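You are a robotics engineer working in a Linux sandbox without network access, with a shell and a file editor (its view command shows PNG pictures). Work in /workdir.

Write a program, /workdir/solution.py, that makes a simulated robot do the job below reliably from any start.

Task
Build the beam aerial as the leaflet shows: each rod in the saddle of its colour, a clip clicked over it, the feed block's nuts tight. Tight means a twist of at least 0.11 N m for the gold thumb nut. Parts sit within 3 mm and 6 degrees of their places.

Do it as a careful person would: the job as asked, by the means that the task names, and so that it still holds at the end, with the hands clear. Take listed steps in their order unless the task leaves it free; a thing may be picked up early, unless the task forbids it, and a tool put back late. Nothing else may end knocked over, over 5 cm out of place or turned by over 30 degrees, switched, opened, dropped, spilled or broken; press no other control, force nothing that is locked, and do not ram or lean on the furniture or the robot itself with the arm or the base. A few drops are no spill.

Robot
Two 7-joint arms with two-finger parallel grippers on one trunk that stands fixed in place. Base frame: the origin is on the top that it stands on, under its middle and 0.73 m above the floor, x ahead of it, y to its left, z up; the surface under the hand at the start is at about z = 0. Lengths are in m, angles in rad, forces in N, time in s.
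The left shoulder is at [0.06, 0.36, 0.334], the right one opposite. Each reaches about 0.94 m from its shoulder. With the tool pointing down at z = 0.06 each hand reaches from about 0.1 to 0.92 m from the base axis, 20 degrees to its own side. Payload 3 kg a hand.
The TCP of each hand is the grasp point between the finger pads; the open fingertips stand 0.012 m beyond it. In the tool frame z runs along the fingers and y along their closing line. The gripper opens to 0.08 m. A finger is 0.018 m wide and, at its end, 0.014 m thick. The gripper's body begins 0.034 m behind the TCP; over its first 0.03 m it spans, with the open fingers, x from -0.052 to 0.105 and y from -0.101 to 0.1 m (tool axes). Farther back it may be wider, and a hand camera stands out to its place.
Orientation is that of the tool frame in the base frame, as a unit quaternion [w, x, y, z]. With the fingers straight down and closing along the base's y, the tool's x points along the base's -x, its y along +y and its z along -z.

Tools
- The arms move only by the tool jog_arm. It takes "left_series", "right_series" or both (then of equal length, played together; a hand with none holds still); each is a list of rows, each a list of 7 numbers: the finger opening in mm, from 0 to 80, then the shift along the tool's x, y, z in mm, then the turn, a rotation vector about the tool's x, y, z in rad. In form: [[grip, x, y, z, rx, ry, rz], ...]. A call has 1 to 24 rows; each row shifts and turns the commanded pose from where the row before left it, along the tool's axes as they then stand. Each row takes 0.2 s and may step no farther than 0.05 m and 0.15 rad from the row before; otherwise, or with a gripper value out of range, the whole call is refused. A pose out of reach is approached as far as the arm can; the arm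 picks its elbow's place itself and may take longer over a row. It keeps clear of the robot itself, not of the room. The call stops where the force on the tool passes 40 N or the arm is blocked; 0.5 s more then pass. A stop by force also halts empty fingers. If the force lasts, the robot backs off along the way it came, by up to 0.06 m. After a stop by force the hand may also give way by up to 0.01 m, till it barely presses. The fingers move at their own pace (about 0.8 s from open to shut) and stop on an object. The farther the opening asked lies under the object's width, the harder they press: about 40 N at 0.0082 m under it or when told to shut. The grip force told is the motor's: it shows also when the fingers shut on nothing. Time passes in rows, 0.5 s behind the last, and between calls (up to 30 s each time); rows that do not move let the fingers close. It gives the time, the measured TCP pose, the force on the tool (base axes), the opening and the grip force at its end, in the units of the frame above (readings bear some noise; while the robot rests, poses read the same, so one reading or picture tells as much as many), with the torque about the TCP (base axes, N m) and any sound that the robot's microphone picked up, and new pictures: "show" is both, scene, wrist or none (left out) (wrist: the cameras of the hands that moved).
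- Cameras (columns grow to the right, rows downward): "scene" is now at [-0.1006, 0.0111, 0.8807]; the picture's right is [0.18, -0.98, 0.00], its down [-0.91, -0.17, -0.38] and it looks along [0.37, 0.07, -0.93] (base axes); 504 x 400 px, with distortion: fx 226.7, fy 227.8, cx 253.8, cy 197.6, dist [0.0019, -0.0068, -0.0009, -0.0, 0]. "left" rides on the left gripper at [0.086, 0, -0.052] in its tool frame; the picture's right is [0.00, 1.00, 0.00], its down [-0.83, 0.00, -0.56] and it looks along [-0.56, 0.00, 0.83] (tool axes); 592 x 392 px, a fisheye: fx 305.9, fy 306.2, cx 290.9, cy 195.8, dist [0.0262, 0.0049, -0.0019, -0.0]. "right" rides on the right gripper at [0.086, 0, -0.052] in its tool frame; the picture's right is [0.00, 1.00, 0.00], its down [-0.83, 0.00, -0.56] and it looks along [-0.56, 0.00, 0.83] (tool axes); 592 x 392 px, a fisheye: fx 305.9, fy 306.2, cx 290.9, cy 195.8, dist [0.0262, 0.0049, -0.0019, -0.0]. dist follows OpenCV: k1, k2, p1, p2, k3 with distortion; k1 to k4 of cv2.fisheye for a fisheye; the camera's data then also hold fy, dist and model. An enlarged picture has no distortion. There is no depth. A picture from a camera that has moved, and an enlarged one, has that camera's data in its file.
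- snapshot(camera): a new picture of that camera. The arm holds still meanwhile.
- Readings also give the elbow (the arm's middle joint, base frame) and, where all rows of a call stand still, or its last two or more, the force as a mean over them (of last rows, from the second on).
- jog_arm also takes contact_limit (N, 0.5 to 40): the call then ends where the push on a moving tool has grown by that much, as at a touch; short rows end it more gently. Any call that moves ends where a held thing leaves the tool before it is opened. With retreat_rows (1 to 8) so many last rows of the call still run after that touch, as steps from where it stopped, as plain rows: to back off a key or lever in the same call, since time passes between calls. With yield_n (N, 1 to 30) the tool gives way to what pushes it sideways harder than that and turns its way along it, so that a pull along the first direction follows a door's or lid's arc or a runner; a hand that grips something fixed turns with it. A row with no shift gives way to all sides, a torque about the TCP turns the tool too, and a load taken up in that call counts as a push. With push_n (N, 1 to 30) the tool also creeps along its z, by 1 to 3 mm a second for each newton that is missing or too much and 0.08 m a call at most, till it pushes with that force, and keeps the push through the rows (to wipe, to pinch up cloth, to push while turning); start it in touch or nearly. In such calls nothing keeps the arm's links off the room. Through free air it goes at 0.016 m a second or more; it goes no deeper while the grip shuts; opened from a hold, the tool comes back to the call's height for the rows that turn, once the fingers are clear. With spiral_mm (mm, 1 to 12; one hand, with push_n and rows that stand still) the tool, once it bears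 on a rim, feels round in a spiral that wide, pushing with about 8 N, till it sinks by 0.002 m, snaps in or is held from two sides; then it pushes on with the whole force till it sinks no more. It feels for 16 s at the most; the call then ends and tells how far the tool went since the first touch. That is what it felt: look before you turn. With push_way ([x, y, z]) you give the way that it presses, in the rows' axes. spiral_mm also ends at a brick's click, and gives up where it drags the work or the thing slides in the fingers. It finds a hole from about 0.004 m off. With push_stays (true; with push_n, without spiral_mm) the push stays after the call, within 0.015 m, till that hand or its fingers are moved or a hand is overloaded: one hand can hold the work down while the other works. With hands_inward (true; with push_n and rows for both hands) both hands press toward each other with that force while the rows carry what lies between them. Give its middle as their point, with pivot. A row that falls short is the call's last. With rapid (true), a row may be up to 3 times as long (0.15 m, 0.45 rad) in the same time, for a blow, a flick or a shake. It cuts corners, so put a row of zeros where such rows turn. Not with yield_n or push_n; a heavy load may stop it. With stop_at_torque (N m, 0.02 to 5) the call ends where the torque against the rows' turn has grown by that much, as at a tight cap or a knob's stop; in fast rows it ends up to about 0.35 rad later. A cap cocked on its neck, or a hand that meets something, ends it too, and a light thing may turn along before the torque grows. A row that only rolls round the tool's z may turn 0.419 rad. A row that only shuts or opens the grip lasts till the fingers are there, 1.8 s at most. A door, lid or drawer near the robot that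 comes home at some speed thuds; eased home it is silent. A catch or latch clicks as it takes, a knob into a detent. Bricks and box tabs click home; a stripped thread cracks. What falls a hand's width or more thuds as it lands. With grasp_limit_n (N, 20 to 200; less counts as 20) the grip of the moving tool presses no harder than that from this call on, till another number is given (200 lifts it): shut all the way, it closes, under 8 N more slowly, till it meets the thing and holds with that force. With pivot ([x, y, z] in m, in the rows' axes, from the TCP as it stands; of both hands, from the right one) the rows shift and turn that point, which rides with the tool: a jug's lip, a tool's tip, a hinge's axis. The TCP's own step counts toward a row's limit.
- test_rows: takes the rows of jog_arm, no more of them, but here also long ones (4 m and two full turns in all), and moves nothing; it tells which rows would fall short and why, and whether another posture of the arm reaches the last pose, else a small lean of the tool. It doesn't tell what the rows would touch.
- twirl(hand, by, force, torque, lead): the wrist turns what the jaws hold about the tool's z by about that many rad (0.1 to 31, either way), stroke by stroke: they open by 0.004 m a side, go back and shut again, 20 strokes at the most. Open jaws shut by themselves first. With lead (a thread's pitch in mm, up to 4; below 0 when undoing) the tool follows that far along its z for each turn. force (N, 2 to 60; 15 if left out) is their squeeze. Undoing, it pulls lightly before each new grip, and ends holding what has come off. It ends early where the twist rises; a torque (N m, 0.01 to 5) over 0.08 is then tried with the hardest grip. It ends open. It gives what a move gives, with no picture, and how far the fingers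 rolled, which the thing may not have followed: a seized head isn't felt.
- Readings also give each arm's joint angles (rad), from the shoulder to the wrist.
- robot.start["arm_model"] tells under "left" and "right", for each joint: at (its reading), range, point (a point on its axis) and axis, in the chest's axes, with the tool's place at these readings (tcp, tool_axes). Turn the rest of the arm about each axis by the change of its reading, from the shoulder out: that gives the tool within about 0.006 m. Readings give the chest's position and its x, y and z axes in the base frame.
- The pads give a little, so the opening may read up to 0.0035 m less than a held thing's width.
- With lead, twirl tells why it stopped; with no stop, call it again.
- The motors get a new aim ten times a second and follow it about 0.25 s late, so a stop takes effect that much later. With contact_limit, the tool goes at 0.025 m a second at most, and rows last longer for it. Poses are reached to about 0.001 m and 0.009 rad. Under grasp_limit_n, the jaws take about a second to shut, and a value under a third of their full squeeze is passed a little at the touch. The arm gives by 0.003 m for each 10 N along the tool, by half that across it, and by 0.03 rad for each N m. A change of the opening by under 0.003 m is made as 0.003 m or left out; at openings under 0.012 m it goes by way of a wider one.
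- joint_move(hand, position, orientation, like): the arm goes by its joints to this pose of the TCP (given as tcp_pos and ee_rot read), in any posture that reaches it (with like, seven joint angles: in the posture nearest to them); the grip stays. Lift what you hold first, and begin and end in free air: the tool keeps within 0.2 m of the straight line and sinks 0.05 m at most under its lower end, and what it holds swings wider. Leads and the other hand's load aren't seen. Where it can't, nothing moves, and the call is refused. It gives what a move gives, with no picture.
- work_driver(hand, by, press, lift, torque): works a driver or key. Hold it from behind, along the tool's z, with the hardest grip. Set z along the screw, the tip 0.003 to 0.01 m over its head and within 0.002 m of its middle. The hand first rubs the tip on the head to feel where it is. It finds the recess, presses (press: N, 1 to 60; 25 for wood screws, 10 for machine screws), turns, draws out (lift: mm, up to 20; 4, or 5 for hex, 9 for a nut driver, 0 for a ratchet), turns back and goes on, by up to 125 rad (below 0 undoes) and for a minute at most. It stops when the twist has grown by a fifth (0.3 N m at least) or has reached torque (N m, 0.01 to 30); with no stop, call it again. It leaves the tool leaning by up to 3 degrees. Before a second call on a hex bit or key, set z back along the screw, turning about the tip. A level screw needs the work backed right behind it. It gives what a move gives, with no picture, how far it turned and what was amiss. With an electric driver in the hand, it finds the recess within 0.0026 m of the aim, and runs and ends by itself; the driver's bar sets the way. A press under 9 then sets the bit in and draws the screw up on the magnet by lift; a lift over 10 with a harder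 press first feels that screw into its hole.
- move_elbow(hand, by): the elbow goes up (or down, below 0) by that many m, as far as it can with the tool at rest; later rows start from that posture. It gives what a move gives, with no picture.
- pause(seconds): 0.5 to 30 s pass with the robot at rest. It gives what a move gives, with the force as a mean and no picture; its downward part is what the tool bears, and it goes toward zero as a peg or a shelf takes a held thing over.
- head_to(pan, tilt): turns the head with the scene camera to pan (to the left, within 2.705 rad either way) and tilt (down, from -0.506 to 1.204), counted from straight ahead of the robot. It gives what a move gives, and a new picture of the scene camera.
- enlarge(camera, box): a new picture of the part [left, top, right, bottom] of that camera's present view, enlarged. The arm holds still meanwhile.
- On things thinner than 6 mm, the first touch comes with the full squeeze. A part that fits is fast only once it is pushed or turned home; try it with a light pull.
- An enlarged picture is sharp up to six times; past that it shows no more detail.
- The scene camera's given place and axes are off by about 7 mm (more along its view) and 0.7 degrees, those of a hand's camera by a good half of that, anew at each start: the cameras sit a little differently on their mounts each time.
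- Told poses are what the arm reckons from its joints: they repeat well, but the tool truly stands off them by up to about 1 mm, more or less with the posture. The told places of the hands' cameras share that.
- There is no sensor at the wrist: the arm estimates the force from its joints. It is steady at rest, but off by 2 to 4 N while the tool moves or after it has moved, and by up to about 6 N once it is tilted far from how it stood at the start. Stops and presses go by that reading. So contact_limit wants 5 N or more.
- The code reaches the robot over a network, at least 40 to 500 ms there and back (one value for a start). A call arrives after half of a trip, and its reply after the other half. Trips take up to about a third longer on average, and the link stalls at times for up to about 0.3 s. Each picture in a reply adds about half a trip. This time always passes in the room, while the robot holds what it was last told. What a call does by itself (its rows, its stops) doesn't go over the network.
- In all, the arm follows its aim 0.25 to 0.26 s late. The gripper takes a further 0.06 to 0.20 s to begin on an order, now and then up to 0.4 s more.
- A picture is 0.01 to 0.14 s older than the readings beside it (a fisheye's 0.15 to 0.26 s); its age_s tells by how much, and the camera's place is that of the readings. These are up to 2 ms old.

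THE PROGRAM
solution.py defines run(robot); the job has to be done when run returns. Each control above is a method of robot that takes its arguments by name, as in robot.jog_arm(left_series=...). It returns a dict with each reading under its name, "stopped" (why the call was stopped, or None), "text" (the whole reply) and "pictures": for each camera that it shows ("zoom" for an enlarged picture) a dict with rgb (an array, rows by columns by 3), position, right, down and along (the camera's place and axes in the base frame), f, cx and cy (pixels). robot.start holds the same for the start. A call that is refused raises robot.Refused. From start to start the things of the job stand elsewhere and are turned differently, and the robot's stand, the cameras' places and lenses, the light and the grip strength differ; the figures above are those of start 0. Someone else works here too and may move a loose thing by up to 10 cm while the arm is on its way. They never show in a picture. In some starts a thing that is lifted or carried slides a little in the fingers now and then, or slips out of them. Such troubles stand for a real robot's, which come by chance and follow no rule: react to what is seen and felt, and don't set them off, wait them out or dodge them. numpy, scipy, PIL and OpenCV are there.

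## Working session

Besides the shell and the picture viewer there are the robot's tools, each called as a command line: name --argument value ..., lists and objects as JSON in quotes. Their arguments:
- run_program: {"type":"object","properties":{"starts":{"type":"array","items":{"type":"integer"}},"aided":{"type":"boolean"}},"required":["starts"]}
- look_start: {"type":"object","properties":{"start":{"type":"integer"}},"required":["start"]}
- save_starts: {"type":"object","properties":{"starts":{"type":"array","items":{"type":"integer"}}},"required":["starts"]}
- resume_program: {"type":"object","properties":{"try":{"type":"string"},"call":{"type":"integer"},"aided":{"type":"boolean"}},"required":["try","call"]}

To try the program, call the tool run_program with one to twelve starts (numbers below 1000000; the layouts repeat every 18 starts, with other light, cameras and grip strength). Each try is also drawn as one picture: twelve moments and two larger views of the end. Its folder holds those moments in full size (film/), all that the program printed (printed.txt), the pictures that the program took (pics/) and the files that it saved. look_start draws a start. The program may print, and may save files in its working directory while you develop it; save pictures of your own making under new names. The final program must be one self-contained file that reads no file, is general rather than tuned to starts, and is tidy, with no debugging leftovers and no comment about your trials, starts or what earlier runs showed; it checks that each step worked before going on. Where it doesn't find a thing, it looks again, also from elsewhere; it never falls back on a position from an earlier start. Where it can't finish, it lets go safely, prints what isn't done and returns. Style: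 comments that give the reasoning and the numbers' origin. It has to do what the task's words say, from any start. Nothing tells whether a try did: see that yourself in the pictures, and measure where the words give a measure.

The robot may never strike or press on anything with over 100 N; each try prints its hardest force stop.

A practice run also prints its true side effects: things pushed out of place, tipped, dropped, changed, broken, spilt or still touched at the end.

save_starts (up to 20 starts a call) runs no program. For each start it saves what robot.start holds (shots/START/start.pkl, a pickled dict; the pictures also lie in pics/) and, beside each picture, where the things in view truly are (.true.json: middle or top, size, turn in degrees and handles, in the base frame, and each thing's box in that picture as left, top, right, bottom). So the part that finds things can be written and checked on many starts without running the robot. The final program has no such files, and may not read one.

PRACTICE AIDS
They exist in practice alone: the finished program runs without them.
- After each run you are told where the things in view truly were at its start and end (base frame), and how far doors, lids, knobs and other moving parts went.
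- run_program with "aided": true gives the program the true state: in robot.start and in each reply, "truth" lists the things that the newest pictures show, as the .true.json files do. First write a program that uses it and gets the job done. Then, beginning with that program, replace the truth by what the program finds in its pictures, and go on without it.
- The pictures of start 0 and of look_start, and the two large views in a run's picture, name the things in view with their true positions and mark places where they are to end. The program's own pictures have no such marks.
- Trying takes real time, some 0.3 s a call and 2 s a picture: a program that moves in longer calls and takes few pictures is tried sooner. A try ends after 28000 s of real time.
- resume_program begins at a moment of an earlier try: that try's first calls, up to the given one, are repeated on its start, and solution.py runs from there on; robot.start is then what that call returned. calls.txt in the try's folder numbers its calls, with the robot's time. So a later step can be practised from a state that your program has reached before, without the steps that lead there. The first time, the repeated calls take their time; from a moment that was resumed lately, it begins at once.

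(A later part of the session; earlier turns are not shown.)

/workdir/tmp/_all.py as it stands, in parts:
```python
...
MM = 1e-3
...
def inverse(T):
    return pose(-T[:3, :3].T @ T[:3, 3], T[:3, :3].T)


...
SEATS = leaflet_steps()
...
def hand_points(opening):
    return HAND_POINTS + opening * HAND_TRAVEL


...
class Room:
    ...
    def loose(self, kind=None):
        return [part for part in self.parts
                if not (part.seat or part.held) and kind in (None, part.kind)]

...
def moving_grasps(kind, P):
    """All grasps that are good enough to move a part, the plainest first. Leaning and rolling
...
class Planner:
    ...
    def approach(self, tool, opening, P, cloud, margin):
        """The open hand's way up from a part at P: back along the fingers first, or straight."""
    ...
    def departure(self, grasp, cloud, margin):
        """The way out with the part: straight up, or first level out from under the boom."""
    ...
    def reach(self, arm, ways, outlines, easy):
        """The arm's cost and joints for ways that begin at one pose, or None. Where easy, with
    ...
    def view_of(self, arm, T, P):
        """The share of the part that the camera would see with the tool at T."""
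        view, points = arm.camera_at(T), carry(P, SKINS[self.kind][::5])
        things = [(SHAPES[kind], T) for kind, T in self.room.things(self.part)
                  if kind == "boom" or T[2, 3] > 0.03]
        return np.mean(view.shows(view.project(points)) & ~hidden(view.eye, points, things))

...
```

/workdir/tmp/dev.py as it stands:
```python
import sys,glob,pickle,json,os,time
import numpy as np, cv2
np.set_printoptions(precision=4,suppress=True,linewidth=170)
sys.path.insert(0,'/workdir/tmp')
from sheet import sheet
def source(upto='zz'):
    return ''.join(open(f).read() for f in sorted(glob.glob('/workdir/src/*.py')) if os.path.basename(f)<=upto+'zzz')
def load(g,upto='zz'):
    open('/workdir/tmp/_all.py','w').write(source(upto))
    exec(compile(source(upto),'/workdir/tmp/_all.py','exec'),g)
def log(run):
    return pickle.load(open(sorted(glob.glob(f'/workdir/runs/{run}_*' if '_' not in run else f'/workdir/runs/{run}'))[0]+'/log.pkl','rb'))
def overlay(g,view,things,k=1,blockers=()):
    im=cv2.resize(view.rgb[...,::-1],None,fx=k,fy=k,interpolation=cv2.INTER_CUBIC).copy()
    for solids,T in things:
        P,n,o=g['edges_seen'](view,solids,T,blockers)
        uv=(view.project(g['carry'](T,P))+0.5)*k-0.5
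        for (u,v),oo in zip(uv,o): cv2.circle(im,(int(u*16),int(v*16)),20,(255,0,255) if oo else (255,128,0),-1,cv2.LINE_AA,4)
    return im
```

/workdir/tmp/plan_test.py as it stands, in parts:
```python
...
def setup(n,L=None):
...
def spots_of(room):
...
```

```bash
cd /workdir; cat tmp/e1.py tmp/e2.py tmp/proto.py tmp/draw.py tmp/dbg.py; ls runs runs/014* | head -60
```

```text
def run(robot):
    try: main(robot)
    finally: save()
def main(robot):
    L,R=Arm(robot,'left'),Arm(robot,'right')
    R.go(down((0.53,0.03,0.42)),down((0.35,-0.4,0.35)),tag='free')
    a=L; B=BOOM['left']
    # pull the block out from beside the boom, by its width
    P=pose((0.4362,0.1168,0.007),(0,0,-23*DEG))
    G=P@down((0.022,0,0.008),np.pi*0)
    a.go(down((0.42,0.3,0.2)),shift(z=0.09)@G,opening=44,tag='free')
    a.zoom(P[:3,3],120,'block')
    a.go(G,step=0.01,contact_limit=8); a.grip(0)
    a.go(shift(z=0.003)@G,shift(0.03,0.0,0.003)@G,step=0.01,contact_limit=10)
    a.go(shift(0.05,0.0,0.003)@G@turn(z=-23*DEG),step=0.01,astep=0.05,contact_limit=10)
    a.go(shift(z=0.09)@a.aim,tag='free')
    H=inverse(G)@P
    goal=B@shift(SEAT_X*MM,0,0.059)
    a.go(shift(z=0.04)@goal@turn(z=np.pi)@inverse(H),tag='free')
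    goal=goal@turn(z=np.pi)
    v=a.zoom(goal[:3,3]+[0,0,0.03],130,'held')
    T,q=fit(v,SHAPES['block'],a.tcp@H,[3*MM,1.5*MM,3*MM,1*DEG,3*DEG,1*DEG],a.tcp[:3,:3]); H2=inverse(a.tcp)@T
    print('held',q,(H2-H)[:3,3]/MM,rotvec(H2@inverse(H))/DEG)
    T=goal@inverse(H2)
    a.go(shift(z=0.029)@T,step=0.005); a.zoom(goal[:3,3]+[0,0,0.02],130,'held')
    a.go(shift(z=-0.002)@T,step=0.003,contact_limit=8); print('left to go',(a.tcp-T)[:3,3]/MM)
    a.grip(44); a.go(shift(z=0.07)@a.tcp,tag='free'); a.zoom(goal[:3,3],100,'placed')
    # nut
    P=shift(0.2463,0.0638,0.0065)
    G=down((0.2463,0.0638,0.0155),0)
    a.go(shift(z=0.1)@G,opening=34,tag='free'); v=a.zoom(P[:3,3],50,'nut'); P,q=fit(v,SHAPES['nut'],P,[3*MM,3*MM,0,0,0,0]); print(P[:3,3],q)
    G=P@down((0,0,0.009))
    a.go(G,step=0.01,contact_limit=8); H=inverse(a.tcp)@P; H[1,3]=0; a.grip(0)
    goal=B@shift(STUD_X[1]*MM,0,0.066+0.0065)@turn(z=np.pi/2)
    a.go(shift(z=0.1)@G,shift(z=0.025)@goal@inverse(H),tag='free')
    v=a.zoom(goal[:3,3]+[0,0,0.02],60,'held')
    T,q=fit(v,SHAPES['nut'],a.tcp@H,[2*MM,1*MM,1*MM,0,0,0],a.tcp[:3,:3]); H2=inverse(a.tcp)@T
    print('held',q,(H2-H)[:3,3]/MM)
    T=goal@inverse(H2)
    a.go(shift(z=0.014)@T,step=0.005)
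    a.go(T,step=0.002,contact_limit=6); print('left to go',(a.tcp-T)[:3,3]/MM)
    a.zoom(goal[:3,3]+[0,0,0.005],60,'on')
    for k in range(4):
        r=a.note(robot.twirl(hand='left',by=6.3,force=15,torque=0.16,lead=1.0)); a.aim=a.tcp; a.opening=round(a.width/MM); a.say('twirl'); LOG.append(('twirl',r))
        v=a.zoom(goal[:3,3]+[0,0,0.005],60,'twirled')
        print('nut',(fit(v,SHAPES['nut'],goal@shift(z=0.004),[0.5*MM,0.5*MM,6*MM,0,0,0])[0]-goal)[:3,3]/MM,'tool',(a.tcp-T)[:3,3]/MM)
    print(r['text'])
    a.go(shift(z=0.07)@a.tcp,tag='free'); a.zoom(goal[:3,3],100,'placed')
def run(robot):
    try: main(robot)
    finally: save()
def main(robot):
    L,R=Arm(robot,'left'),Arm(robot,'right')
    a=L; B=BOOM['left']
    goal=B@shift(STUD_X[1]*MM,0,0.066+0.0065)@turn(z=np.pi/2)
    def strokes(a,goal,n):
        for k in range(n):
            lo,hi=-3.64774+0.15,2.07694-0.15
            sign=-1 if a.hand=='left' else 1
            j=a.joints[6]; back=(j-hi if sign<0 else lo-j); span=hi-lo
            m=int(np.ceil(abs(back)/0.41)); 
            r=a.note(robot.jog_arm(**{a.hand+'_series':[[26,0,0,0,0,0,0]]+[[26,0,0,0,0,0,back/m]]*m})); a.say('back'); print(a.joints)
            m=int(np.ceil(span/0.41))
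            r=a.note(robot.jog_arm(**{a.hand+'_series':[[0,0,0,0,0,0,0]]+[[0,0,0,0.8*span/2/np.pi/m,0,0,span/m]]*m},grasp_limit_n=20)); a.say('fwd'); print(a.joints)
            if r['stopped']: break
        a.aim=a.tcp
    strokes(a,goal,1)
    v=a.zoom(goal[:3,3]+[0,0,0.005],60,'twirled')
    r=a.note(robot.twirl(hand='left',by=12,force=25,torque=0.16,lead=0.8)); a.aim=a.tcp; a.opening=round(a.width/MM); a.say('twirl')
    v=a.zoom(goal[:3,3]+[0,0,0.005],60,'twirled')
    print('nut',(fit(v,SHAPES['nut'],goal@shift(z=0.001),[0.5*MM,0.5*MM,3*MM,0,0,0])[0]-goal)[:3,3]/MM)
    r=a.note(robot.twirl(hand='left',by=1,force=15,torque=0.16,lead=0.8)); a.aim=a.tcp; a.opening=round(a.width/MM); a.say('twirl')
    v=a.zoom(goal[:3,3]+[0,0,0.005],60,'twirled')
    a.go(shift(z=0.07)@a.tcp,tag='free'); a.go(down((0.35,0.25,0.2),np.sign(a.joints[6])*1.5),down((0.35,0.4,0.3)),tag='free')
    # rod
    a=R; B=BOOM['right']
    P=pose((0.2015,-0.0745,0.007),(0,0,104*DEG)); G=P@down((0,0,0.0125),-np.pi/2)
    a.go(down((0.3,-0.15,0.25)),shift(z=0.09)@G,opening=30,tag='free')
    v=a.zoom(P[:3,3],130,'rod'); P,q=fit(v,SHAPES['blue'],P,[3*MM,3*MM,0,0,0,2*DEG]); print(P[:3,3],q); G=P@down((0,0,0.0125),-np.pi/2)
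    a.go(shift(z=0.02)@G); a.go(G,step=0.01,contact_limit=8); H=inverse(a.tcp)@P; H[1,3]=0; a.grip(0,grasp_limit_n=200)
    goal=B@shift(SADDLE_X['blue']*MM,0,0.059)@turn(z=np.pi)
    a.go(shift(z=0.09)@G,shift(z=0.025)@goal@inverse(H),tag='free')
    v=a.zoom(goal[:3,3]+[0,0,0.015],80,'held')
    T,q=fit(v,SHAPES['blue'],a.tcp@H,[2*MM,1*MM,1*MM,1*DEG,2*DEG,1*DEG],a.tcp[:3,:3]); H2=inverse(a.tcp)@T
    print('held',q,(H2-H)[:3,3]/MM,rotvec(H2@inverse(H))/DEG)
    T=goal@inverse(H2)
    a.go(shift(z=0.009)@T,step=0.005); a.zoom(goal[:3,3]+[0,0,0.005],60,'held')
    a.go(shift(z=-0.002)@T,step=0.002,contact_limit=6); print('left to go',(a.tcp-T)[:3,3]/MM)
    a.grip(30); a.go(shift(z=0.06)@a.tcp,tag='free'); a.zoom(goal[:3,3],60,'placed')
    # clip: stand it up, then press it on
    P=pose((0.2663,-0.0143,0.008),(0,0,15.6*DEG))@turn(x=-np.pi/2)
    flat=pose((0.2663,-0.0143,0.008),(0,0,15.6*DEG))
    G=flat@down((0,0,0.012),np.pi/2)
    a.go(shift(z=0.09)@G,opening=42,tag='free'); a.zoom(P[:3,3],60,'clip')
    a.go(shift(z=0.02)@G); a.go(G,step=0.01,contact_limit=8); a.grip(0)
    spot=pose((0.22,-0.13,0.008),(0,0,-140*DEG+np.pi))
    print(robot.test_rows(right_series=[[0,0,0,-10,0,0,0]])['text'])
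    a.go(shift(z=0.03)@G,shift(z=0.03)@spot@down((0,0,0.012),np.pi/2),tag='free'); a.go(shift(z=-0.001)@spot@down((0,0,0.012),np.pi/2),step=0.005,contact_limit=6); a.grip(42)
    a.go(shift(z=0.06)@a.tcp,tag='free'); P=spot@turn(x=-np.pi/2)
    v=a.zoom(P[:3,3],60,'clip'); P,q=fit(v,SHAPES['clip'],P,[3*MM,3*MM,0,0,0,4*DEG]); print(P[:3,3],q); spot=P@turn(x=np.pi/2)
    for pitch in (50*DEG,):
        G=spot@down((0,0.008,0.0095),np.pi/2,pitch); print('tool z',G[:3,2],'web',P[:3,2])
        if G[:3,2]@P[:3,2]>0: G=spot@down((0,0.008,0.0095),-np.pi/2,pitch); print('other')
    a.go(shift(z=0.04)@G,tag='free'); print(a.joints); a.zoom(P[:3,3],80,'clip')
    a.go(G,step=0.008,contact_limit=8); H=inverse(a.tcp)@P; H[1,3]=0; a.grip(0); a.zoom(P[:3,3],60,'held')
    U=spot@shift(z=0.0023); U=U if (U@inverse(H))[:3,1]@G[:3,1]>0 else U@turn(z=np.pi)
    T=U@inverse(H); T=T@pose(H[:3,3])@turn(y=10*DEG)@pose(-H[:3,3])
    a.go(shift(z=0.04)@G,shift(z=0.03)@T,tag='free'); print(a.joints,T)
    a.go(shift(z=0.0005)@T,step=0.005,contact_limit=6); a.zoom(P[:3,3],60,'held'); a.grip(42); a.zoom(P[:3,3],60,'stood')
    a.go(shift(z=0.05)@a.tcp,shift(z=0.07)@U@down((0,0,0),np.pi/2 if (U@down((0,0,0),np.pi/2))[:3,1]@T[:3,1]>0 else -np.pi/2),tag='free')
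    v=a.zoom(U[:3,3],60,'clip'); P,q=fit(v,SHAPES['clip'],U,[5*MM,5*MM,0,0,0,8*DEG]); print((P-U)[:3,3]/MM,q)
    G=P@down((0,0,0.0105),np.pi/2); G=G if G[:3,1]@T[:3,1]>0 else G@turn(z=np.pi)
    a.go(shift(z=0.02)@G); a.go(G,step=0.01,contact_limit=8); H=inverse(a.tcp)@P; H[1,3]=0; a.grip(0)
    goal=B@shift(SADDLE_X['blue']*MM,0,0.0623); goal=goal if (goal@inverse(H))[0,0]<0 else goal@turn(z=np.pi)
    a.go(shift(z=0.09)@G,shift(z=0.025)@goal@inverse(H),tag='free')
    v=a.zoom(goal[:3,3]+[0,0,0.02],70,'held')
    T,q=fit(v,SHAPES['clip'],a.tcp@H,[2*MM,1*MM,1*MM,1*DEG,2*DEG,1*DEG],a.tcp[:3,:3]); H2=inverse(a.tcp)@T
    print('held',q,(H2-H)[:3,3]/MM,rotvec(H2@inverse(H))/DEG)
    T=goal@inverse(H2)
    a.go(shift(z=0.009)@T,step=0.005); a.zoom(goal[:3,3]+[0,0,0.005],60,'held')
    a.go(shift(z=-0.004)@T,step=0.002,contact_limit=6); print('left to go',(a.tcp-T)[:3,3]/MM); a.zoom(goal[:3,3]+[0,0,0.005],60,'held')
    for f in (8,15,25):
        a.go(still=8,push_n=f); print('left to go',(a.tcp-T)[:3,3]/MM)
    a.zoom(goal[:3,3]+[0,0,0.005],60,'held')
    a.go(shift(z=0.004)@a.tcp,step=0.001,contact_limit=30,still=2); print('left to go',(a.tcp-T)[:3,3]/MM)
    a.grip(42); a.go(shift(z=0.06)@a.tcp,tag='free'); a.zoom(goal[:3,3],60,'placed')

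import pickle
LOG=[]
DOWN=np.diag([-1.,1,-1,1])
def down(at,yaw=0.,pitch=0.): return pose(at,(0,0,yaw))@DOWN@turn(y=pitch)
class Arm:
    def __init__(s,robot,hand):
        s.robot,s.hand=robot,hand; s.note(robot.start); s.aim=s.tcp; s.opening=min(80,round(s.width/MM))
        s.mount=None
    def note(s,r):
        h=s.hand; w,x,y,z=r[h+'_ee_rot']
        s.tcp=pose(r[h+'_tcp_pos'],Rotation.from_quat([x,y,z,w]).as_matrix()); s.width=r[h+'_gripper_width']; s.force=np.array(r[h+'_force']); s.reply=r; s.joints=np.array(r[h+'_joint angles'])
        return r
    def say(s,tag=''):
        r=s.reply; h=s.hand
        extra=[l for l in r['text'].split('\n') if not l.startswith(('left_','right_','t:','chest','head','left j','right j'))]
        print(tag,h,'t',r['t'],(s.tcp[:3,3]/MM).round(1),'err',((s.tcp-s.aim)[:3,3]/MM).round(1),(rotvec(s.tcp@inverse(s.aim))/DEG).round(1),'F',r[h+'_force'],'M',r[h+'_moment'],'w',s.width,r[h+'_gripper_force'],extra)
    def go(s,*poses,step=0.04,astep=0.13,opening=None,still=0,tag='',**kw):
        if opening is not None: s.opening=opening
        rows=[];A=s.aim
        for B in poses:
            d,a=apart(A,B); n=max(1,int(np.ceil(max(d/step,a/astep)))); rv=rotvec(inverse(A)@B)/n; dp=(B-A)[:3,3]/n
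            for i in range(n):
                rows.append([float(s.opening),*map(float,A[:3,:3].T@dp/MM),*map(float,rv)]); A=pose(A[:3,3]+dp,(A@turn(*rv))[:3,:3])
        rows+=[[float(s.opening),0,0,0,0,0,0]]*still
        s.aim=A
        for i in range(0,len(rows),24):
            r=s.note(s.robot.jog_arm(**{s.hand+'_series':rows[i:i+24]},**kw))
            if r['stopped']: break
        s.say(tag); LOG.append(('go',dict(r,hand=s.hand,aim=s.aim,tag=tag)))
        d,a=apart(s.aim,s.tcp)
        if r['stopped'] or 'push_n' in kw: s.aim=s.tcp
        elif tag=='free' : s.aim=nudged(s.aim,np.eye(3),(1 if d>0.003 else 0.4)*np.r_[(s.tcp-s.aim)[:3,3],rotvec(s.tcp@inverse(s.aim))])
        return r
    def grip(s,opening,**kw): return s.go(opening=opening,still=1,tag='grip',**kw)
    def zoom(s,P,half,name=''):
        pic=dict(rgb=np.zeros((392,592,3)),f=305.9,fy=306.2,cx=290.9,cy=195.8,dist=[0.0262,0.0049,-0.0019,0],model='fisheye'); C=s.tcp@pose((0.086,0,-0.052),np.array([[0,1,0],[-0.8268,0,-0.5625],[-0.5625,0,0.8268]]).T)
        pic.update(position=C[:3,3],right=C[:3,0],down=C[:3,1],along=C[:3,2])
        u,v=View(pic).project(np.array(P)); u=np.clip(u,half,592-half); v=np.clip(v,half,392-half)
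        r=s.robot.enlarge(camera=s.hand,box=[int(u-half),int(v-half),int(u+half),int(v+half)]); LOG.append((name,dict(r,hand=s.hand,tcp=s.tcp)))
        return View(r['pictures']['zoom'],FIX[s.hand])
def save(): pickle.dump(LOG,open('log.pkl','wb'))
FIX={'left':np.array([[0.9999974, -0.0003939, 0.0022606, -1.24e-05], [0.0003913, 0.9999992, 0.0011703, -0.0055678], [-0.002261, -0.0011694, 0.9999968, 0.0086363], [0.0, 0.0, 0.0, 1.0]]),'right':np.array([[0.999997, 0.0010408, -0.0022077, -0.0017641], [-0.001054, 0.9999817, -0.0059641, 0.0007786], [0.0022015, 0.0059664, 0.9999798, -0.0004652], [0.0, 0.0, 0.0, 1.0]])}
BOOM={'left':np.array([[0.0004701, 0.9999999, -3.7e-05, 0.3795645], [-0.9999999, 0.0004701, 0.0002277, 0.006598], [0.0002277, 3.68e-05, 1.0, -0.0008194], [0.0, 0.0, 0.0, 1.0]]),'right':np.array([[0.0003077, 1.0, 1.59e-05, 0.380648], [-0.9999998, 0.0003077, 0.0005071, 0.0071042], [0.0005071, -1.6e-05, 0.9999999, 0.0002664], [0.0, 0.0, 0.0, 1.0]])}
import sys; sys.path.insert(0,'/workdir/tmp')
from dev import *
load(globals(),'e')
COL=dict(red=(0,0,220),orange=(0,130,255),yellow=(0,220,220),green=(0,170,0),blue=(255,80,0),purple=(180,0,160),pale=(200,200,200),black=(30,30,30),gold=(0,170,200),hole=(255,255,255))
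def draw(L,k=520,title=''):
    W,H=int(1.25*k),int(0.82*k)
    im=np.full((H,W,3),(80,105,140),np.uint8)
    yc=L['boom'][1,3]*0.5
    px=lambda P:np.column_stack([(yc-P[:,1])*k+W/2,(0.76-P[:,0])*k])
    def poly(P,c): cv2.fillConvexPoly(im,cv2.convexHull((px(P)*16).astype(np.int32)),c,cv2.LINE_AA,4)
    poly(carry(L['leaflet'],box(420,193,10,'pale').corners),(220,230,230))
    for kind,T in L['parts']+[('boom',L['boom'])]:
        for s in sorted(SHAPES[kind],key=lambda s:carry(T,s.corners)[:,2].max()): poly(carry(T,s.hull),COL[s.stuff])
    for c,r in (((0.06,0.36),0.08),((0.06,-0.36),0.08),((0,0),0.05)):
        u=px(np.array([[*c,0]]))[0]; cv2.circle(im,(int(u[0]),int(u[1])),int(r*k),(255,255,255),-1)
        if r>0.06: cv2.circle(im,(int(u[0]),int(u[1])),int(0.29*k),(255,255,255),1)
    cv2.putText(im,title,(5,25),0,0.8,(0,255,255),2)
    return im,px
if __name__=='__main__':
    L=pickle.load(open('tmp/layouts.pkl','rb'))
    for j,nm in enumerate(('a','b')):
        ims=[draw(L[n],title=f'{n} ({len(L[n]["parts"])})')[0] for n in range(9*j,9*j+9)]
        cv2.imwrite(f'tmp/{nm}.png',np.vstack([np.hstack(ims[i:i+3]) for i in (0,3,6)]))
from plan_test import *
orig=Arm.route
def route(self,goal):
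    try: return orig(self,goal)
    except Setback:
        other=self.other.chain.links(self.other.joints)
        path=np.linspace(self.joints,goal,9); tools=self.chain.forward(path)[0]; pts=self.outline()@tools[:,:3,:3].transpose(0,2,1)+tools[:,None,:3,3]
        print('NOROUTE',self.hand,self.joints.round(2),goal.round(2),tools[[0,-1],:3,3].round(2).tolist(),'\n  z',pts[...,2].min(1).round(3),'\n  hand',self.room.gap(pts,other).min(1).round(3),'\n  link',self.link_gap(path,self.other.joints).round(3)); raise
Arm.route=route
ot=Arm.traced
def traced(self,j,T,way,spare):
    r=ot(self,j,T,way,spare)
    if r is None and spare==0:
        P=[j]
        for A,B in zip([T,*way],way):
            for s in between(A,B,0.05,0.3):
                if P[-1] is not None: P.append(self.chain.follow(P[-1],s))
        ok=np.array([p for p in P if p is not None])
        print('TRACE',self.hand,j.round(2),P[-1] is None,self.chain.spare(ok).round(2),self.link_gap(ok,self.other.park).round(3))
    return r
Arm.traced=traced
for n in map(int,sys.argv[1:]): play(n,verbose=False)
runs:
002_start1
003_start0
004_start0
005_start0
006_start0
007_start0
008_start0
009_start0
010_start0
012_start0
012_start18
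012_start36
012_start54
013_start0
014_start0
015_start0

runs/014_start0:
calls.txt
film
film.png
log.pkl
pics
printed.txt
solution.py
```

View /workdir/start0/pics/000_scene.png

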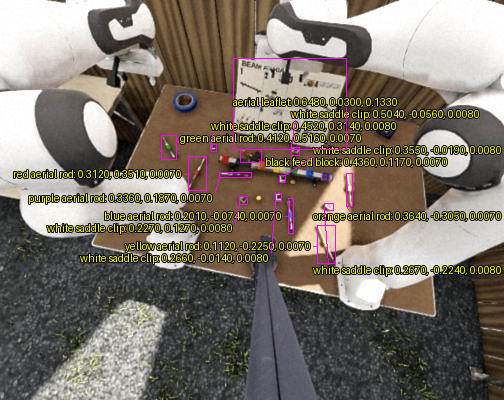

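```bash
cd /workdir; export OMP_NUM_THREADS=1 OPENBLAS_NUM_THREADS=1; cat tmp/p1.txt tmp/p2.txt | cut -c1-420; python3 tmp/draw.py; cat tmp/e3.py; ls runs/012_start0/pics; cat runs/012_start0/calls.txt | head -30
```

```text
NOROUTE left [-1.4  -0.53  0.    1.89  0.    1.77 -0.  ] [-2.56 -1.16 -2.08  1.34 -1.02  1.22 -0.93] [[0.12, 0.71, 0.6], [0.28, -0.34, 0.13]] 
  z [0.588 0.642 0.669 0.657 0.604 0.51  0.388 0.25  0.115] 
  hand [ 0.302  0.327  0.359  0.277  0.153  0.071  0.019 -0.092  0.02 ] 
  link [ 0.167  0.14   0.094  0.066 -0.025 -0.057 -0.086 -0.108  0.002]
NOROUTE left [-2.56 -1.15 -2.07  1.34 -1.01  1.23 -0.94] [ 0.99  0.38 -0.    2.11  0.    0.65  0.98] [[0.28, -0.34, 0.13], [0.38, -0.13, 0.13]] 
  z [0.115 0.299 0.455 0.555 0.576 0.519 0.401 0.256 0.115] 
  hand [0.017 0.001 0.268 0.492 0.463 0.388 0.05  0.018 0.162] 
  link [ 0.002 -0.053 -0.048  0.091  0.167  0.167  0.122  0.078  0.157]
TRACE right [ 0.78 -0.11  0.33  2.98 -0.09  0.    0.23] True [0.05 0.13 0.17 0.13 0.15 0.15 0.17 0.15] [0.049 0.038 0.033 0.029 0.029 0.029 0.034 0.036]
4 [80, 80] {'moves': 29, 'cpu': 13, 'vias': 17, 'fail': 3, 'travel': 254} purR>1.0/l8 cliR>0.3/l15 cliR>1.7/l20/s25 nutR>0.1 | bloR+0.3 nutL+0.8 nutR+0.7 redL+1.2 oraL+0.5 yelL+0.3 greR+0.7 NOROUTE NOROUTE bluL+2.4 purR+0.8 cliR^0.4/l30 cliR+0.4 cliR^0.8/l30 cliR+0.2 cliR>0.3 cliR^0.5/l30 cliR+0.2 TRACE cliR>0.3/l15 cliR^0.5/l30 cliR+0.4 cliR>0.5/l8 cliR^0.7/l30 cliR+0.2 cliR>0.2/l18 cliR^0.4 cliR+0.3
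TRACE right [ 0.89  0.33  0.51  2.42 -0.86  0.1   1.44] False [ 0.62  0.4   0.1  -0.05 -0.03 -0.03  0.19  0.41  0.6 ] [0.018 0.034 0.056 0.035 0.045 0.045 0.051 0.035 0.022]
NOROUTE left [-2.27 -0.53 -0.    1.89 -0.    1.77 -0.  ] [ 0.66  0.45  0.69  2.18 -0.46  0.66 -3.55] [[-0.17, 0.64, 0.6], [0.18, -0.18, 0.13]] 
  z [0.588 0.534 0.475 0.412 0.342 0.274 0.212 0.157 0.115] 
  hand [ 0.097 -0.072 -0.23  -0.377 -0.38  -0.287 -0.075  0.102  0.003] 
  link [ 0.092 -0.057 -0.219 -0.326 -0.326 -0.217 -0.061  0.073  0.035]
NOROUTE left [ 1.41  0.31 -0.    2.24  0.    0.59 -0.67] [-2.27 -0.53 -0.    1.89 -0.    1.77 -0.  ] [[0.15, -0.18, 0.13], [-0.17, 0.64, 0.6]] 
  z [0.118 0.179 0.242 0.306 0.369 0.43  0.488 0.541 0.588] 
  hand [ 0.039  0.157 -0.037 -0.247 -0.348 -0.315 -0.228 -0.082  0.097] 
  link [ 0.033  0.134 -0.019 -0.188 -0.306 -0.307 -0.202 -0.044  0.092]
7 [130, 80] {'moves': 32, 'cpu': 19, 'vias': 10, 'fail': 3, 'travel': 246} TRACE greR>2.5/l22 bluR>1.4/l34 purR>0.7/l18 cliR>1.0/l15 cliR>0.6/l8 cliR>0.7/l8 nutR>0.4/l18 nutR>0.1 | bloR+0.5/s25 nutR+0.2 nutR+0.3 redR+0.1 oraR+0.3 yelR+0.1/s25 greR+0.1 bluR+0.2 purR+0.2 cliR^0.4/l30 cliR+0.4 cliR^0.5 cliR+0.2 cliR^0.8/l30 cliR+0.2 cliR>0.7/l28 cliR^0.8/l30 cliR+0.2 cliR>0.2 cliR^0.5/l30 cliR+0.2 NOROUTE cliL>1.0 NOROU
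TRACE right [ 0.69  0.27 -1.52  2.7  -2.55 -0.5  -1.97] False [ 0.07  0.18  0.28  0.24  0.24  0.23  0.23  0.13  0.05 -0.06] [0.099 0.099 0.094 0.056 0.056 0.051 0.051 0.06  0.091 0.099]
TRACE right [-1.74 -0.38  1.08  2.97  1.21  1.3   0.25] False [ 0.06  0.08  0.11  0.12  0.12  0.12  0.06  0.02 -0.04] [0.024 0.024 0.021 0.013 0.013 0.013 0.012 0.011 0.009]
17 [80, 80] {'moves': 29, 'cpu': 15, 'vias': 18, 'fail': 2, 'travel': 252} redR>2.1/l16 oraR>0.6/l8 purR>0.8/l15 cliL>1.0/l8 cliR>2.2/l48 cliR>0.5/l18 | bloR+0.3 nutR+0.2 nutR+0.2 redR+0.2 oraR+0.2 TRACE yelR+1.4 greR+0.4 bluR+0.5 purR+0.8 cliR^0.4 cliR+0.3 cliR^0.3 cliR+0.3 TRACE cliR^1.1 cliR+0.3 cliR^0.7/l30 cliR+0.2 cliL>1.2/l15 cliL^0.5/l30 cliL+0.4 cliL>0.7/l20 cliL^0.4/l30 cliL+0.6
NOROUTE right [-2.27 -0.53 -0.    1.89 -0.    1.77 -0.  ] [1.32 0.28 0.27 2.26 0.31 0.8  0.39] [[-0.17, -0.64, 0.6], [0.02, 0.14, 0.13]] 
  z [0.588 0.538 0.482 0.423 0.36  0.297 0.235 0.173 0.115] 
  hand [ 0.12  -0.074 -0.229 -0.292 -0.262 -0.143  0.062  0.095  0.009] 
  link [ 0.115 -0.03  -0.19  -0.284 -0.262 -0.122  0.065  0.119  0.018]
NOROUTE right [ 0.63  1.04  0.89  1.36 -0.83  1.13  1.57] [-2.27 -0.53 -0.    1.89 -0.    1.77 -0.  ] [[0.3, 0.33, 0.13], [-0.17, -0.64, 0.6]] 
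  z [0.118 0.167 0.224 0.289 0.358 0.426 0.49  0.544 0.588] 
  hand [ 0.032  0.126 -0.076 -0.285 -0.401 -0.399 -0.275 -0.082  0.12 ] 
  link [ 0.015  0.056 -0.101 -0.275 -0.383 -0.372 -0.243 -0.051  0.115]
NOROUTE right [-2.27 -0.53 -0.    1.89 -0.    1.77 -0.  ] [ 1.31  0.38  0.08  2.24  0.04  0.27 -0.19] [[-0.17, -0.64, 0.6], [0.16, 0.22, 0.13]] 
  z [0.588 0.541 0.487 0.428 0.366 0.302 0.238 0.175 0.115] 
  hand [ 0.12  -0.065 -0.223 -0.309 -0.33  -0.237 -0.028  0.158  0.017] 
  link [ 0.115 -0.024 -0.187 -0.296 -0.297 -0.179 -0.003  0.152  0.038]
NOROUTE right [ 0.97  0.57 -0.    1.8  -0.    0.77  0.18] [-2.27 -0.53 -0.    1.89 -0.    1.77 -0.  ] [[0.43, 0.18, 0.13], [-0.17, -0.64, 0.6]] 
  z [0.119 0.192 0.263 0.331 0.395 0.454 0.506 0.551 0.588] 
  hand [ 0.158 -0.032 -0.209 -0.338 -0.358 -0.321 -0.207 -0.047  0.12 ] 
  link [ 0.145  0.015 -0.168 -0.31  -0.355 -0.299 -0.164 -0.011  0.115]
NOROUTE right [-2.27 -0.53 -0.    1.89 -0.    1.77 -0.  ] [ 1.9   0.29 -0.49  2.33  0.25  0.56  1.86] [[-0.17, -0.64, 0.6], [0.15, 0.15, 0.13]] 
  z [0.588 0.535 0.476 0.414 0.351 0.287 0.224 0.166 0.115] 
  hand [ 0.12  -0.064 -0.233 -0.328 -0.315 -0.183  0.031  0.176  0.033] 
  link [ 0.115 -0.014 -0.175 -0.281 -0.281 -0.163  0.019  0.158  0.039]
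NOROUTE right [ 1.15 -0.2  -0.01  2.93 -0.01  0.41 -1.21] [-2.27 -0.53 -0.    1.89 -0.    1.77 -0.  ] [[0.2, -0.05, 0.13], [-0.17, -0.64, 0.6]] 
  z [0.122 0.166 0.218 0.275 0.337 0.401 0.465 0.528 0.588] 
  hand [ 0.107  0.067 -0.044 -0.189 -0.262 -0.229 -0.151 -0.036  0.12 ] 
  link [ 0.066  0.104 -0.006 -0.13  -0.214 -0.213 -0.129 -0.004  0.115]
13 [80, 130] {'moves': 30, 'cpu': 22, 'vias': 12, 'fail': 6, 'travel': 258} oraL>0.7/l15 NOROUTE bluR>2.0/l20 purR>0.1 cliR>0.2 NOROUTE cliL>1.6/l28/s25 cliL>0.2 cliL>0.7/l20 | bloL+0.2 nutL+0.2 NOROUTE nutR>0.9/l15 nutR+0.1 NOROUTE redL+0.6 oraL+0.3 yelL+0.1 greL+0.2 NOROUTE bluR+1.0 purR+0.7 NOROUTE cliL^1.1/l30 cliL+0.3 cliL^0.5/l30 cliL+0.3 cliL^0.6/l30 cliL+0.2 cliL^1.0/l30 cliL+0.3 cliL^0.3 cliL+0.3 cliL>1.2/l2
NOROUTE right [ 0.48 -0.14  0.    2.86  0.    0.42  0.48] [-2.37 -1.12 -2.41  1.06 -0.71  1.19  0.76] [[0.38, -0.19, 0.13], [0.35, 0.36, 0.13]] 
  z [0.122 0.241 0.368 0.464 0.489 0.447 0.354 0.225 0.115] 
  hand [ 0.159  0.145  0.259  0.361  0.417  0.428  0.25  -0.085  0.063] 
  link [ 0.086  0.144  0.167  0.167  0.142  0.026 -0.09  -0.104  0.023]
NOROUTE right [-2.37 -1.11 -2.4   1.06 -0.7   1.2   0.76] [ 0.31 -0.21 -0.    2.94 -0.    0.41  0.31] [[0.35, 0.36, 0.13], [0.38, -0.26, 0.13]] 
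  z [0.115 0.221 0.345 0.433 0.471 0.434 0.341 0.223 0.115] 
  hand [ 0.06  -0.083  0.241  0.407  0.402  0.342  0.28   0.153  0.125] 
  link [ 0.023 -0.116 -0.1    0.013  0.118  0.167  0.167  0.128  0.062]
15 [80, 80] {'moves': 30, 'cpu': 16, 'vias': 16, 'fail': 2, 'travel': 220} oraR>1.3/l34 yelR>1.8/l16 cliR>1.0 cliR>0.2 cliR>0.6/l8 cliR>0.2 cliR>1.5/l34 | bloR+0.2 nutR+0.2 nutR+0.2 redR+0.2 oraR+0.3 yelR+0.3 NOROUTE NOROUTE greR+1.8 bluR+1.0 purR>0.7/l8 purR+0.8 cliR^0.4 cliR+0.1 cliR^0.3 cliR+0.2 cliR^0.3 cliR+0.3 cliR^0.7/l30 cliR+0.6 cliR^0.3 cliR+1.0 cliR>1.3/l28 cliR^0.7/l30 cliR+0.9
def run(robot):
    try: main(robot)
    finally: save()
def main(robot):
    L,R=Arm(robot,'left'),Arm(robot,'right')
    L.go(down((0.40,0.42,0.42)),tag='free')
    R.go(down((0.53,0.03,0.42)),down((0.36,-0.02,0.30),0),opening=30,tag='free')
    # left camera looks at the right hand from the side
    L.go(down((0.36,0.30,0.33),-np.pi/2,-0.0),tag='free')
    L.go(down((0.36,0.30,0.25),-np.pi/2,-0.62),tag='free')
    for yaw in (0,np.pi/2,-np.pi/2):
        R.go(down((0.36,-0.02,0.17),yaw),tag='free')
        L.zoom((0.36,-0.02,0.25),150,'side'); LOG[-1][1]['other']=R.tcp
        L.zoom(carry(R.tcp,(0.05,0,-0.04)),80,'side'); LOG[-1][1]['other']=R.tcp
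000_left.json
000_left.png
000_right.json
000_right.png
000_scene.json
000_scene.png
007_zoom.json
007_zoom.png
008_zoom.json
008_zoom.png
011_zoom.json
011_zoom.png
012_zoom.json
012_zoom.png
016_zoom.json
016_zoom.png
017_zoom.json
017_zoom.png
1 1.3 s jog_arm
2 3.6 s jog_arm
3 6.9 s jog_arm
4 8.7 s jog_arm
5 10.2 s jog_arm
6 10.4 s enlarge
7 10.8 s enlarge
8 14.2 s jog_arm
9 14.5 s enlarge
10 14.9 s enlarge
11 22.4 s jog_arm
12 23.4 s jog_arm
13 23.6 s enlarge
14 24.0 s enlarge
```

View /workdir/tmp/a.png

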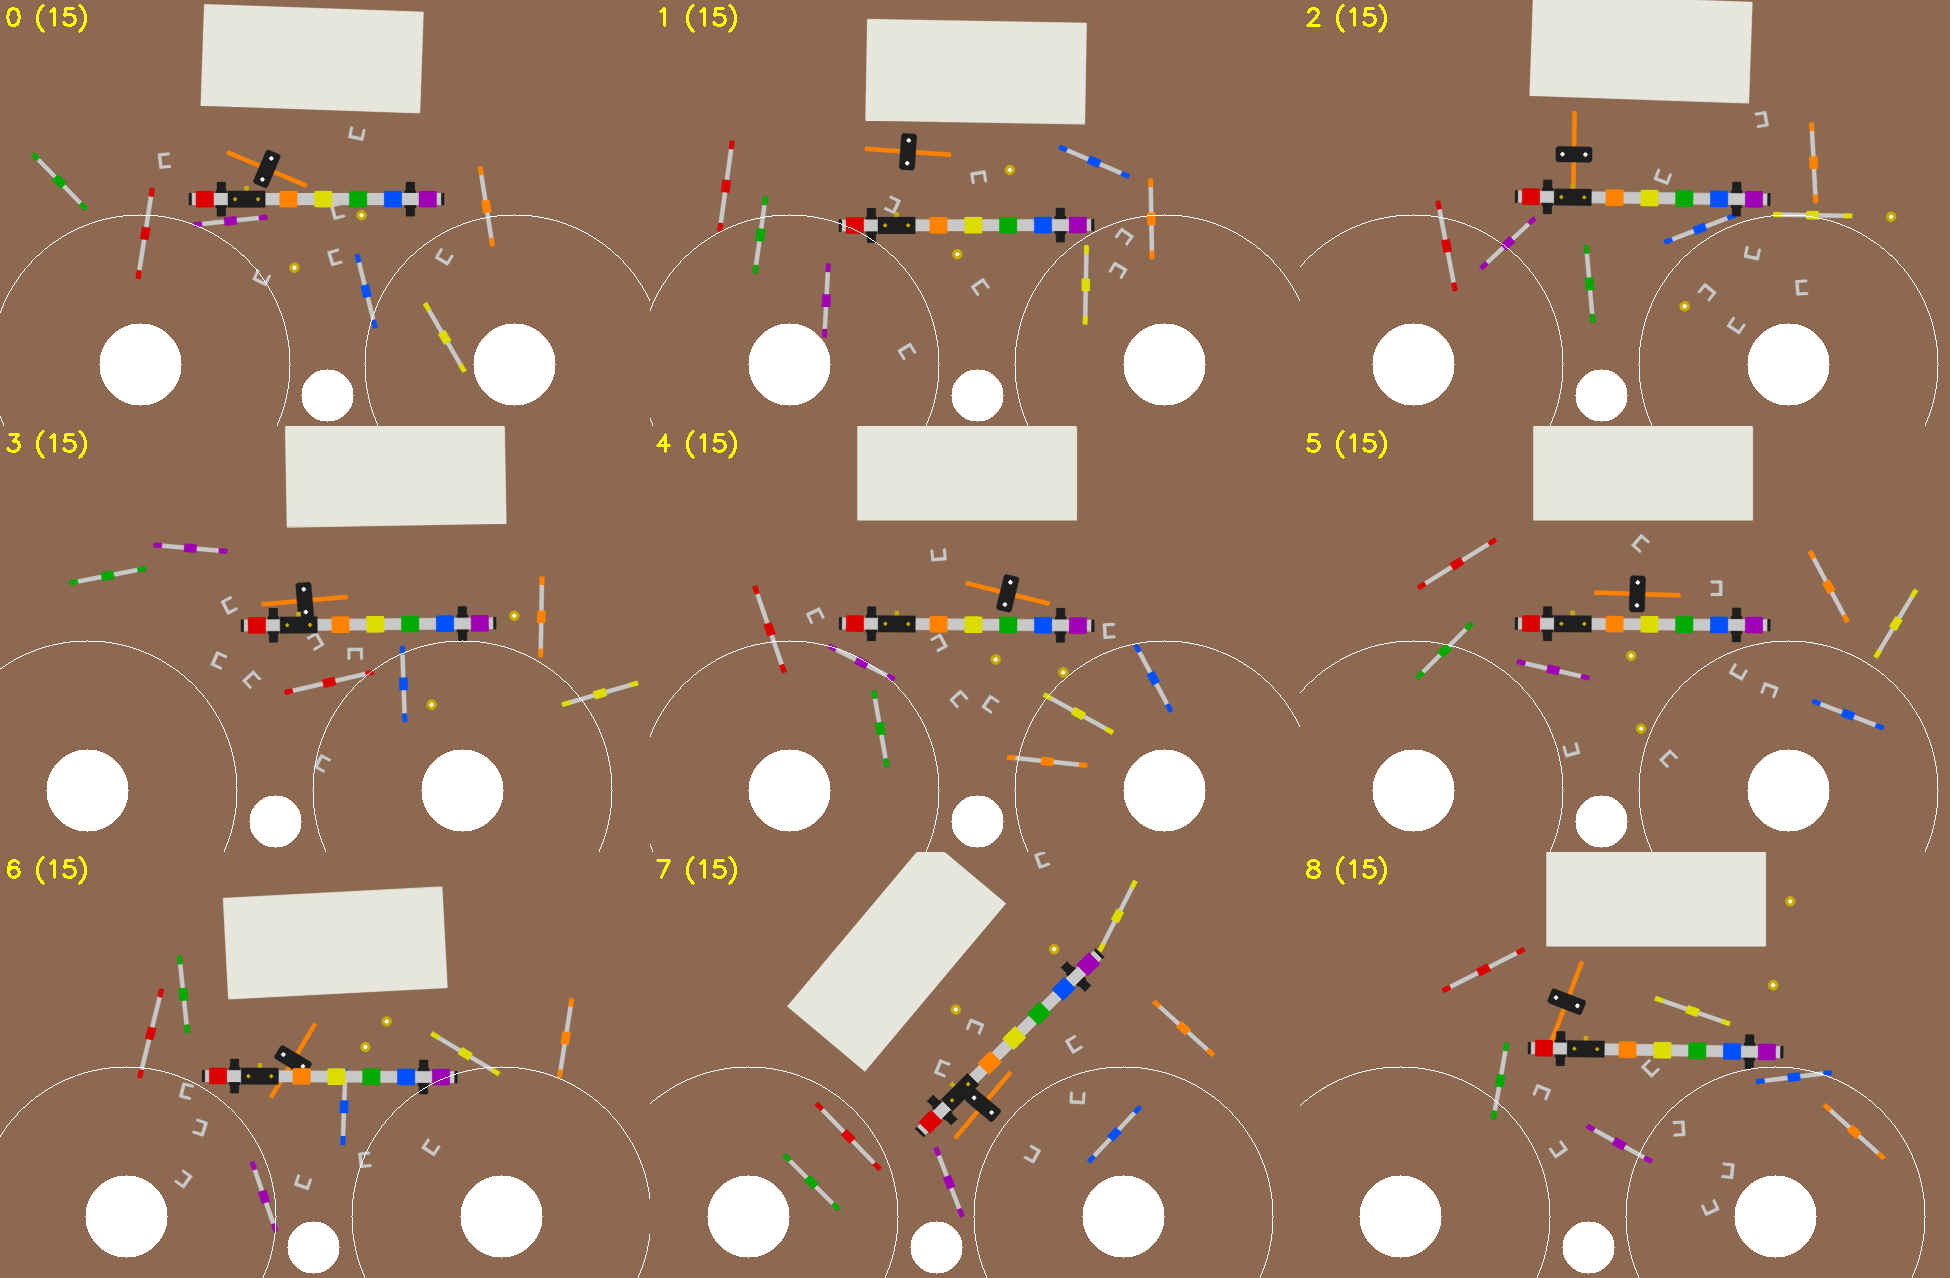

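View /workdir/tmp/b.png

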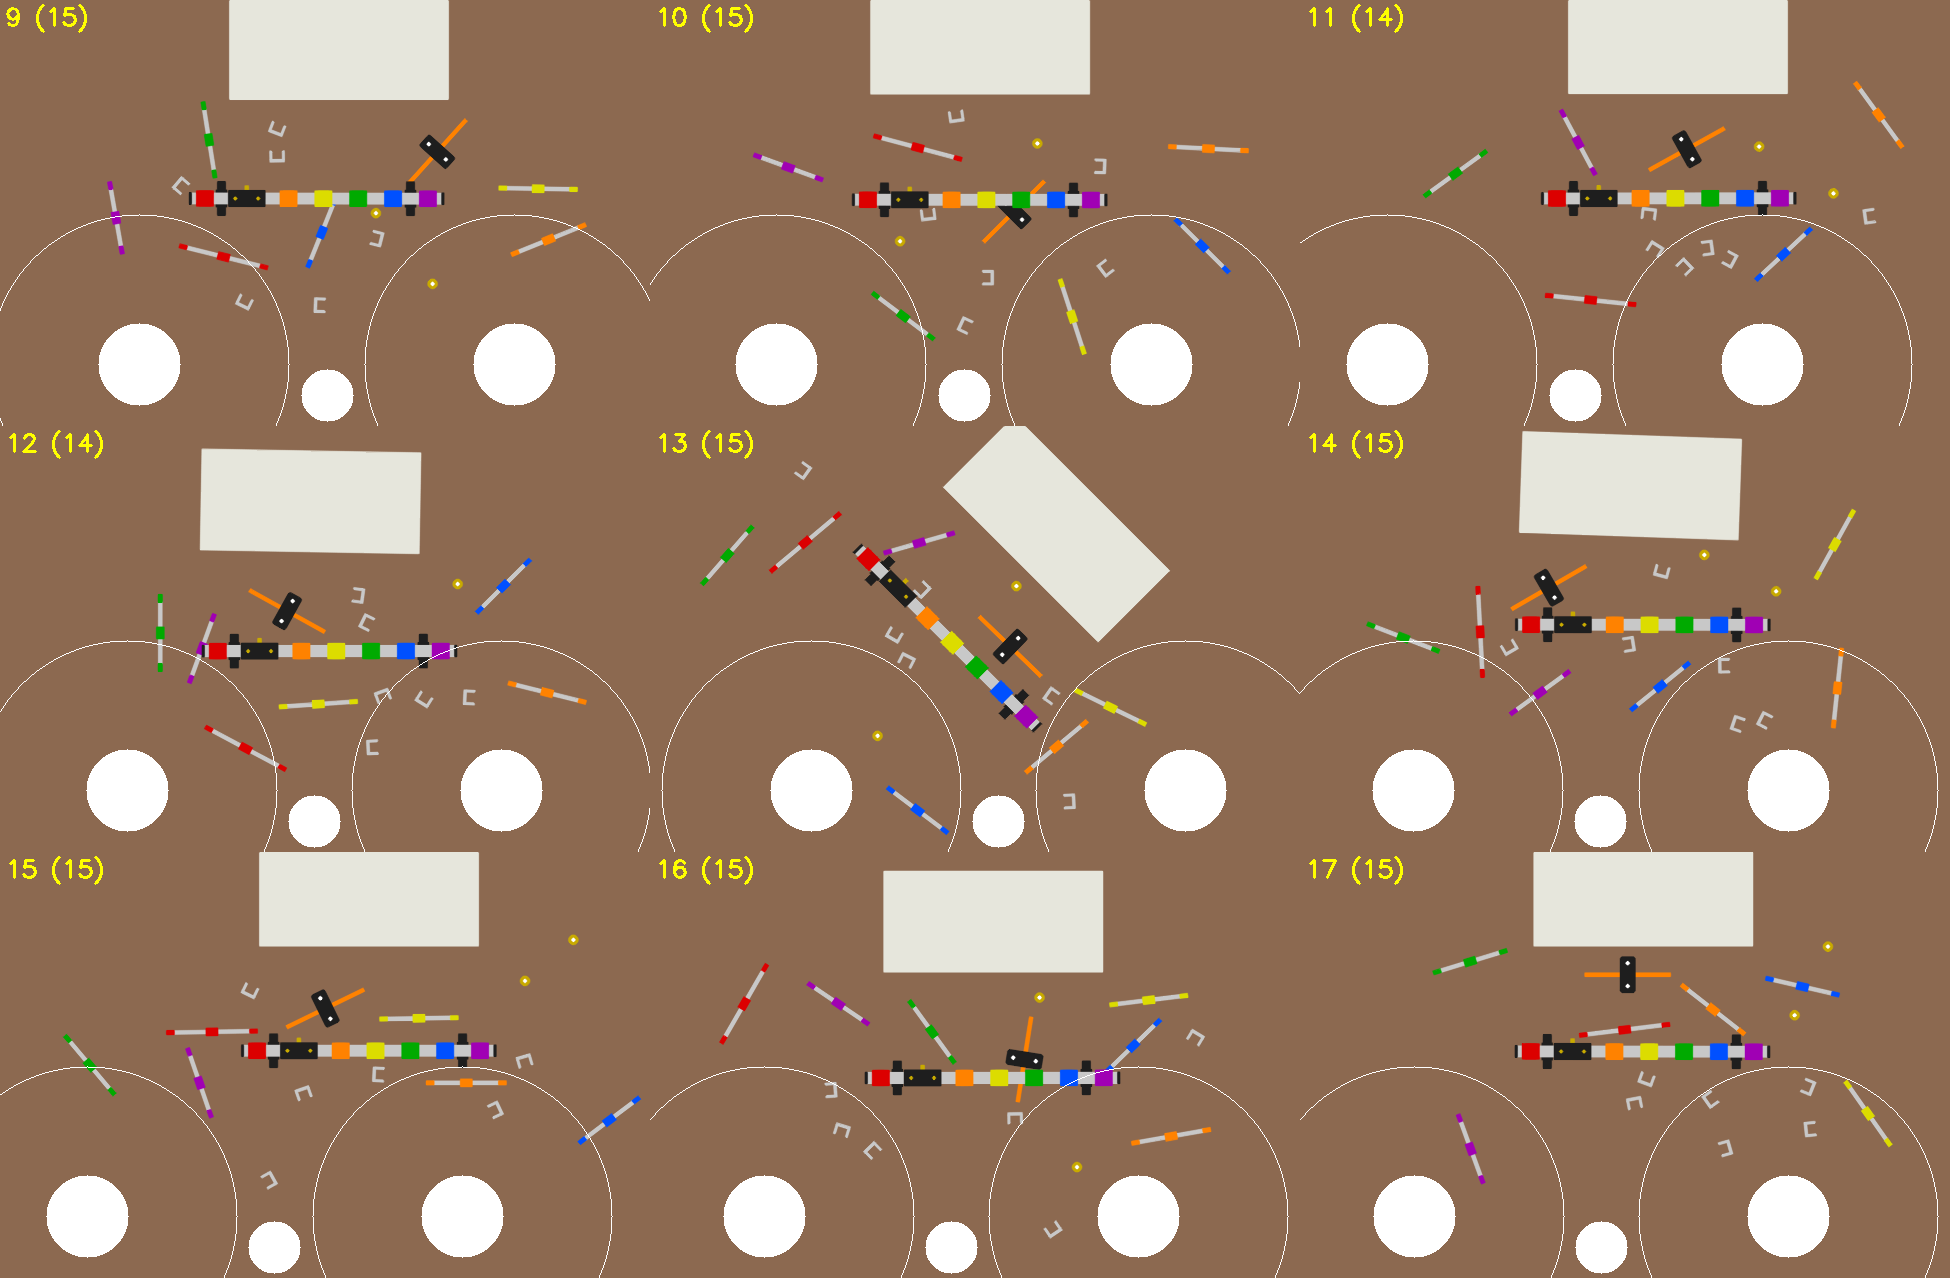

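```bash
cd /workdir; export OMP_NUM_THREADS=1 OPENBLAS_NUM_THREADS=1
cat > tmp/t11.py <<'EOF'
from plan_test import *
room,arms=setup(6); spots=spots_of(room)
part=room.loose('block')[0]; pl=Planner(room,arms,part,SEATS[0],spots,lambda a,T:False)
P=part.pose; print(inverse(room.boom)@P)
import collections
c=collections.Counter()
for g in moving_grasps('block',P):
    w=pl.approach(g.tool,g.opening,P,pl.now,2*MM)
    if w is None: c['approach']+=1; continue
    ok=[a for a in arms if pl.reach(a,[w],[hand_points(g.opening)],False)]
    if not ok: c['reach']+=1; continue
    o=pl.departure(g,pl.now,2*MM)
    if o is None: c['depart']+=1; 
    else:
        v=pl.view_of(ok[0],w[-1],P); c['view' if v<.5 else 'ok']+=1
        if c['view']<10: print(round(g.cost,2),round(g.width,3),v,(o[1]-o[0])[:3,3],(inverse(P)@g.tool)[:3,3])
print(c)
EOF
python3 tmp/t11.py
```

```text
[[ 0.8598  0.5106  0.     -0.0835]
 [-0.5106  0.8598  0.      0.0305]
 [ 0.      0.      1.      0.007 ]
 [ 0.      0.      0.      1.    ]]
2.76 0.006 0.3557692307692308 [-0.12    0.0006  0.    ] [ 0.0015 -0.0768  0.0164]
2.91 0.006 0.6923076923076923 [-0.12    0.0006  0.    ] [ 0.0014 -0.0774  0.0166]
4.21 0.006 0.7211538461538461 [-0.12    0.0006  0.    ] [ 0.0023 -0.0759  0.0182]
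Counter({'approach': 1466, 'depart': 93, 'reach': 34, 'ok': 2, 'view': 1})
```

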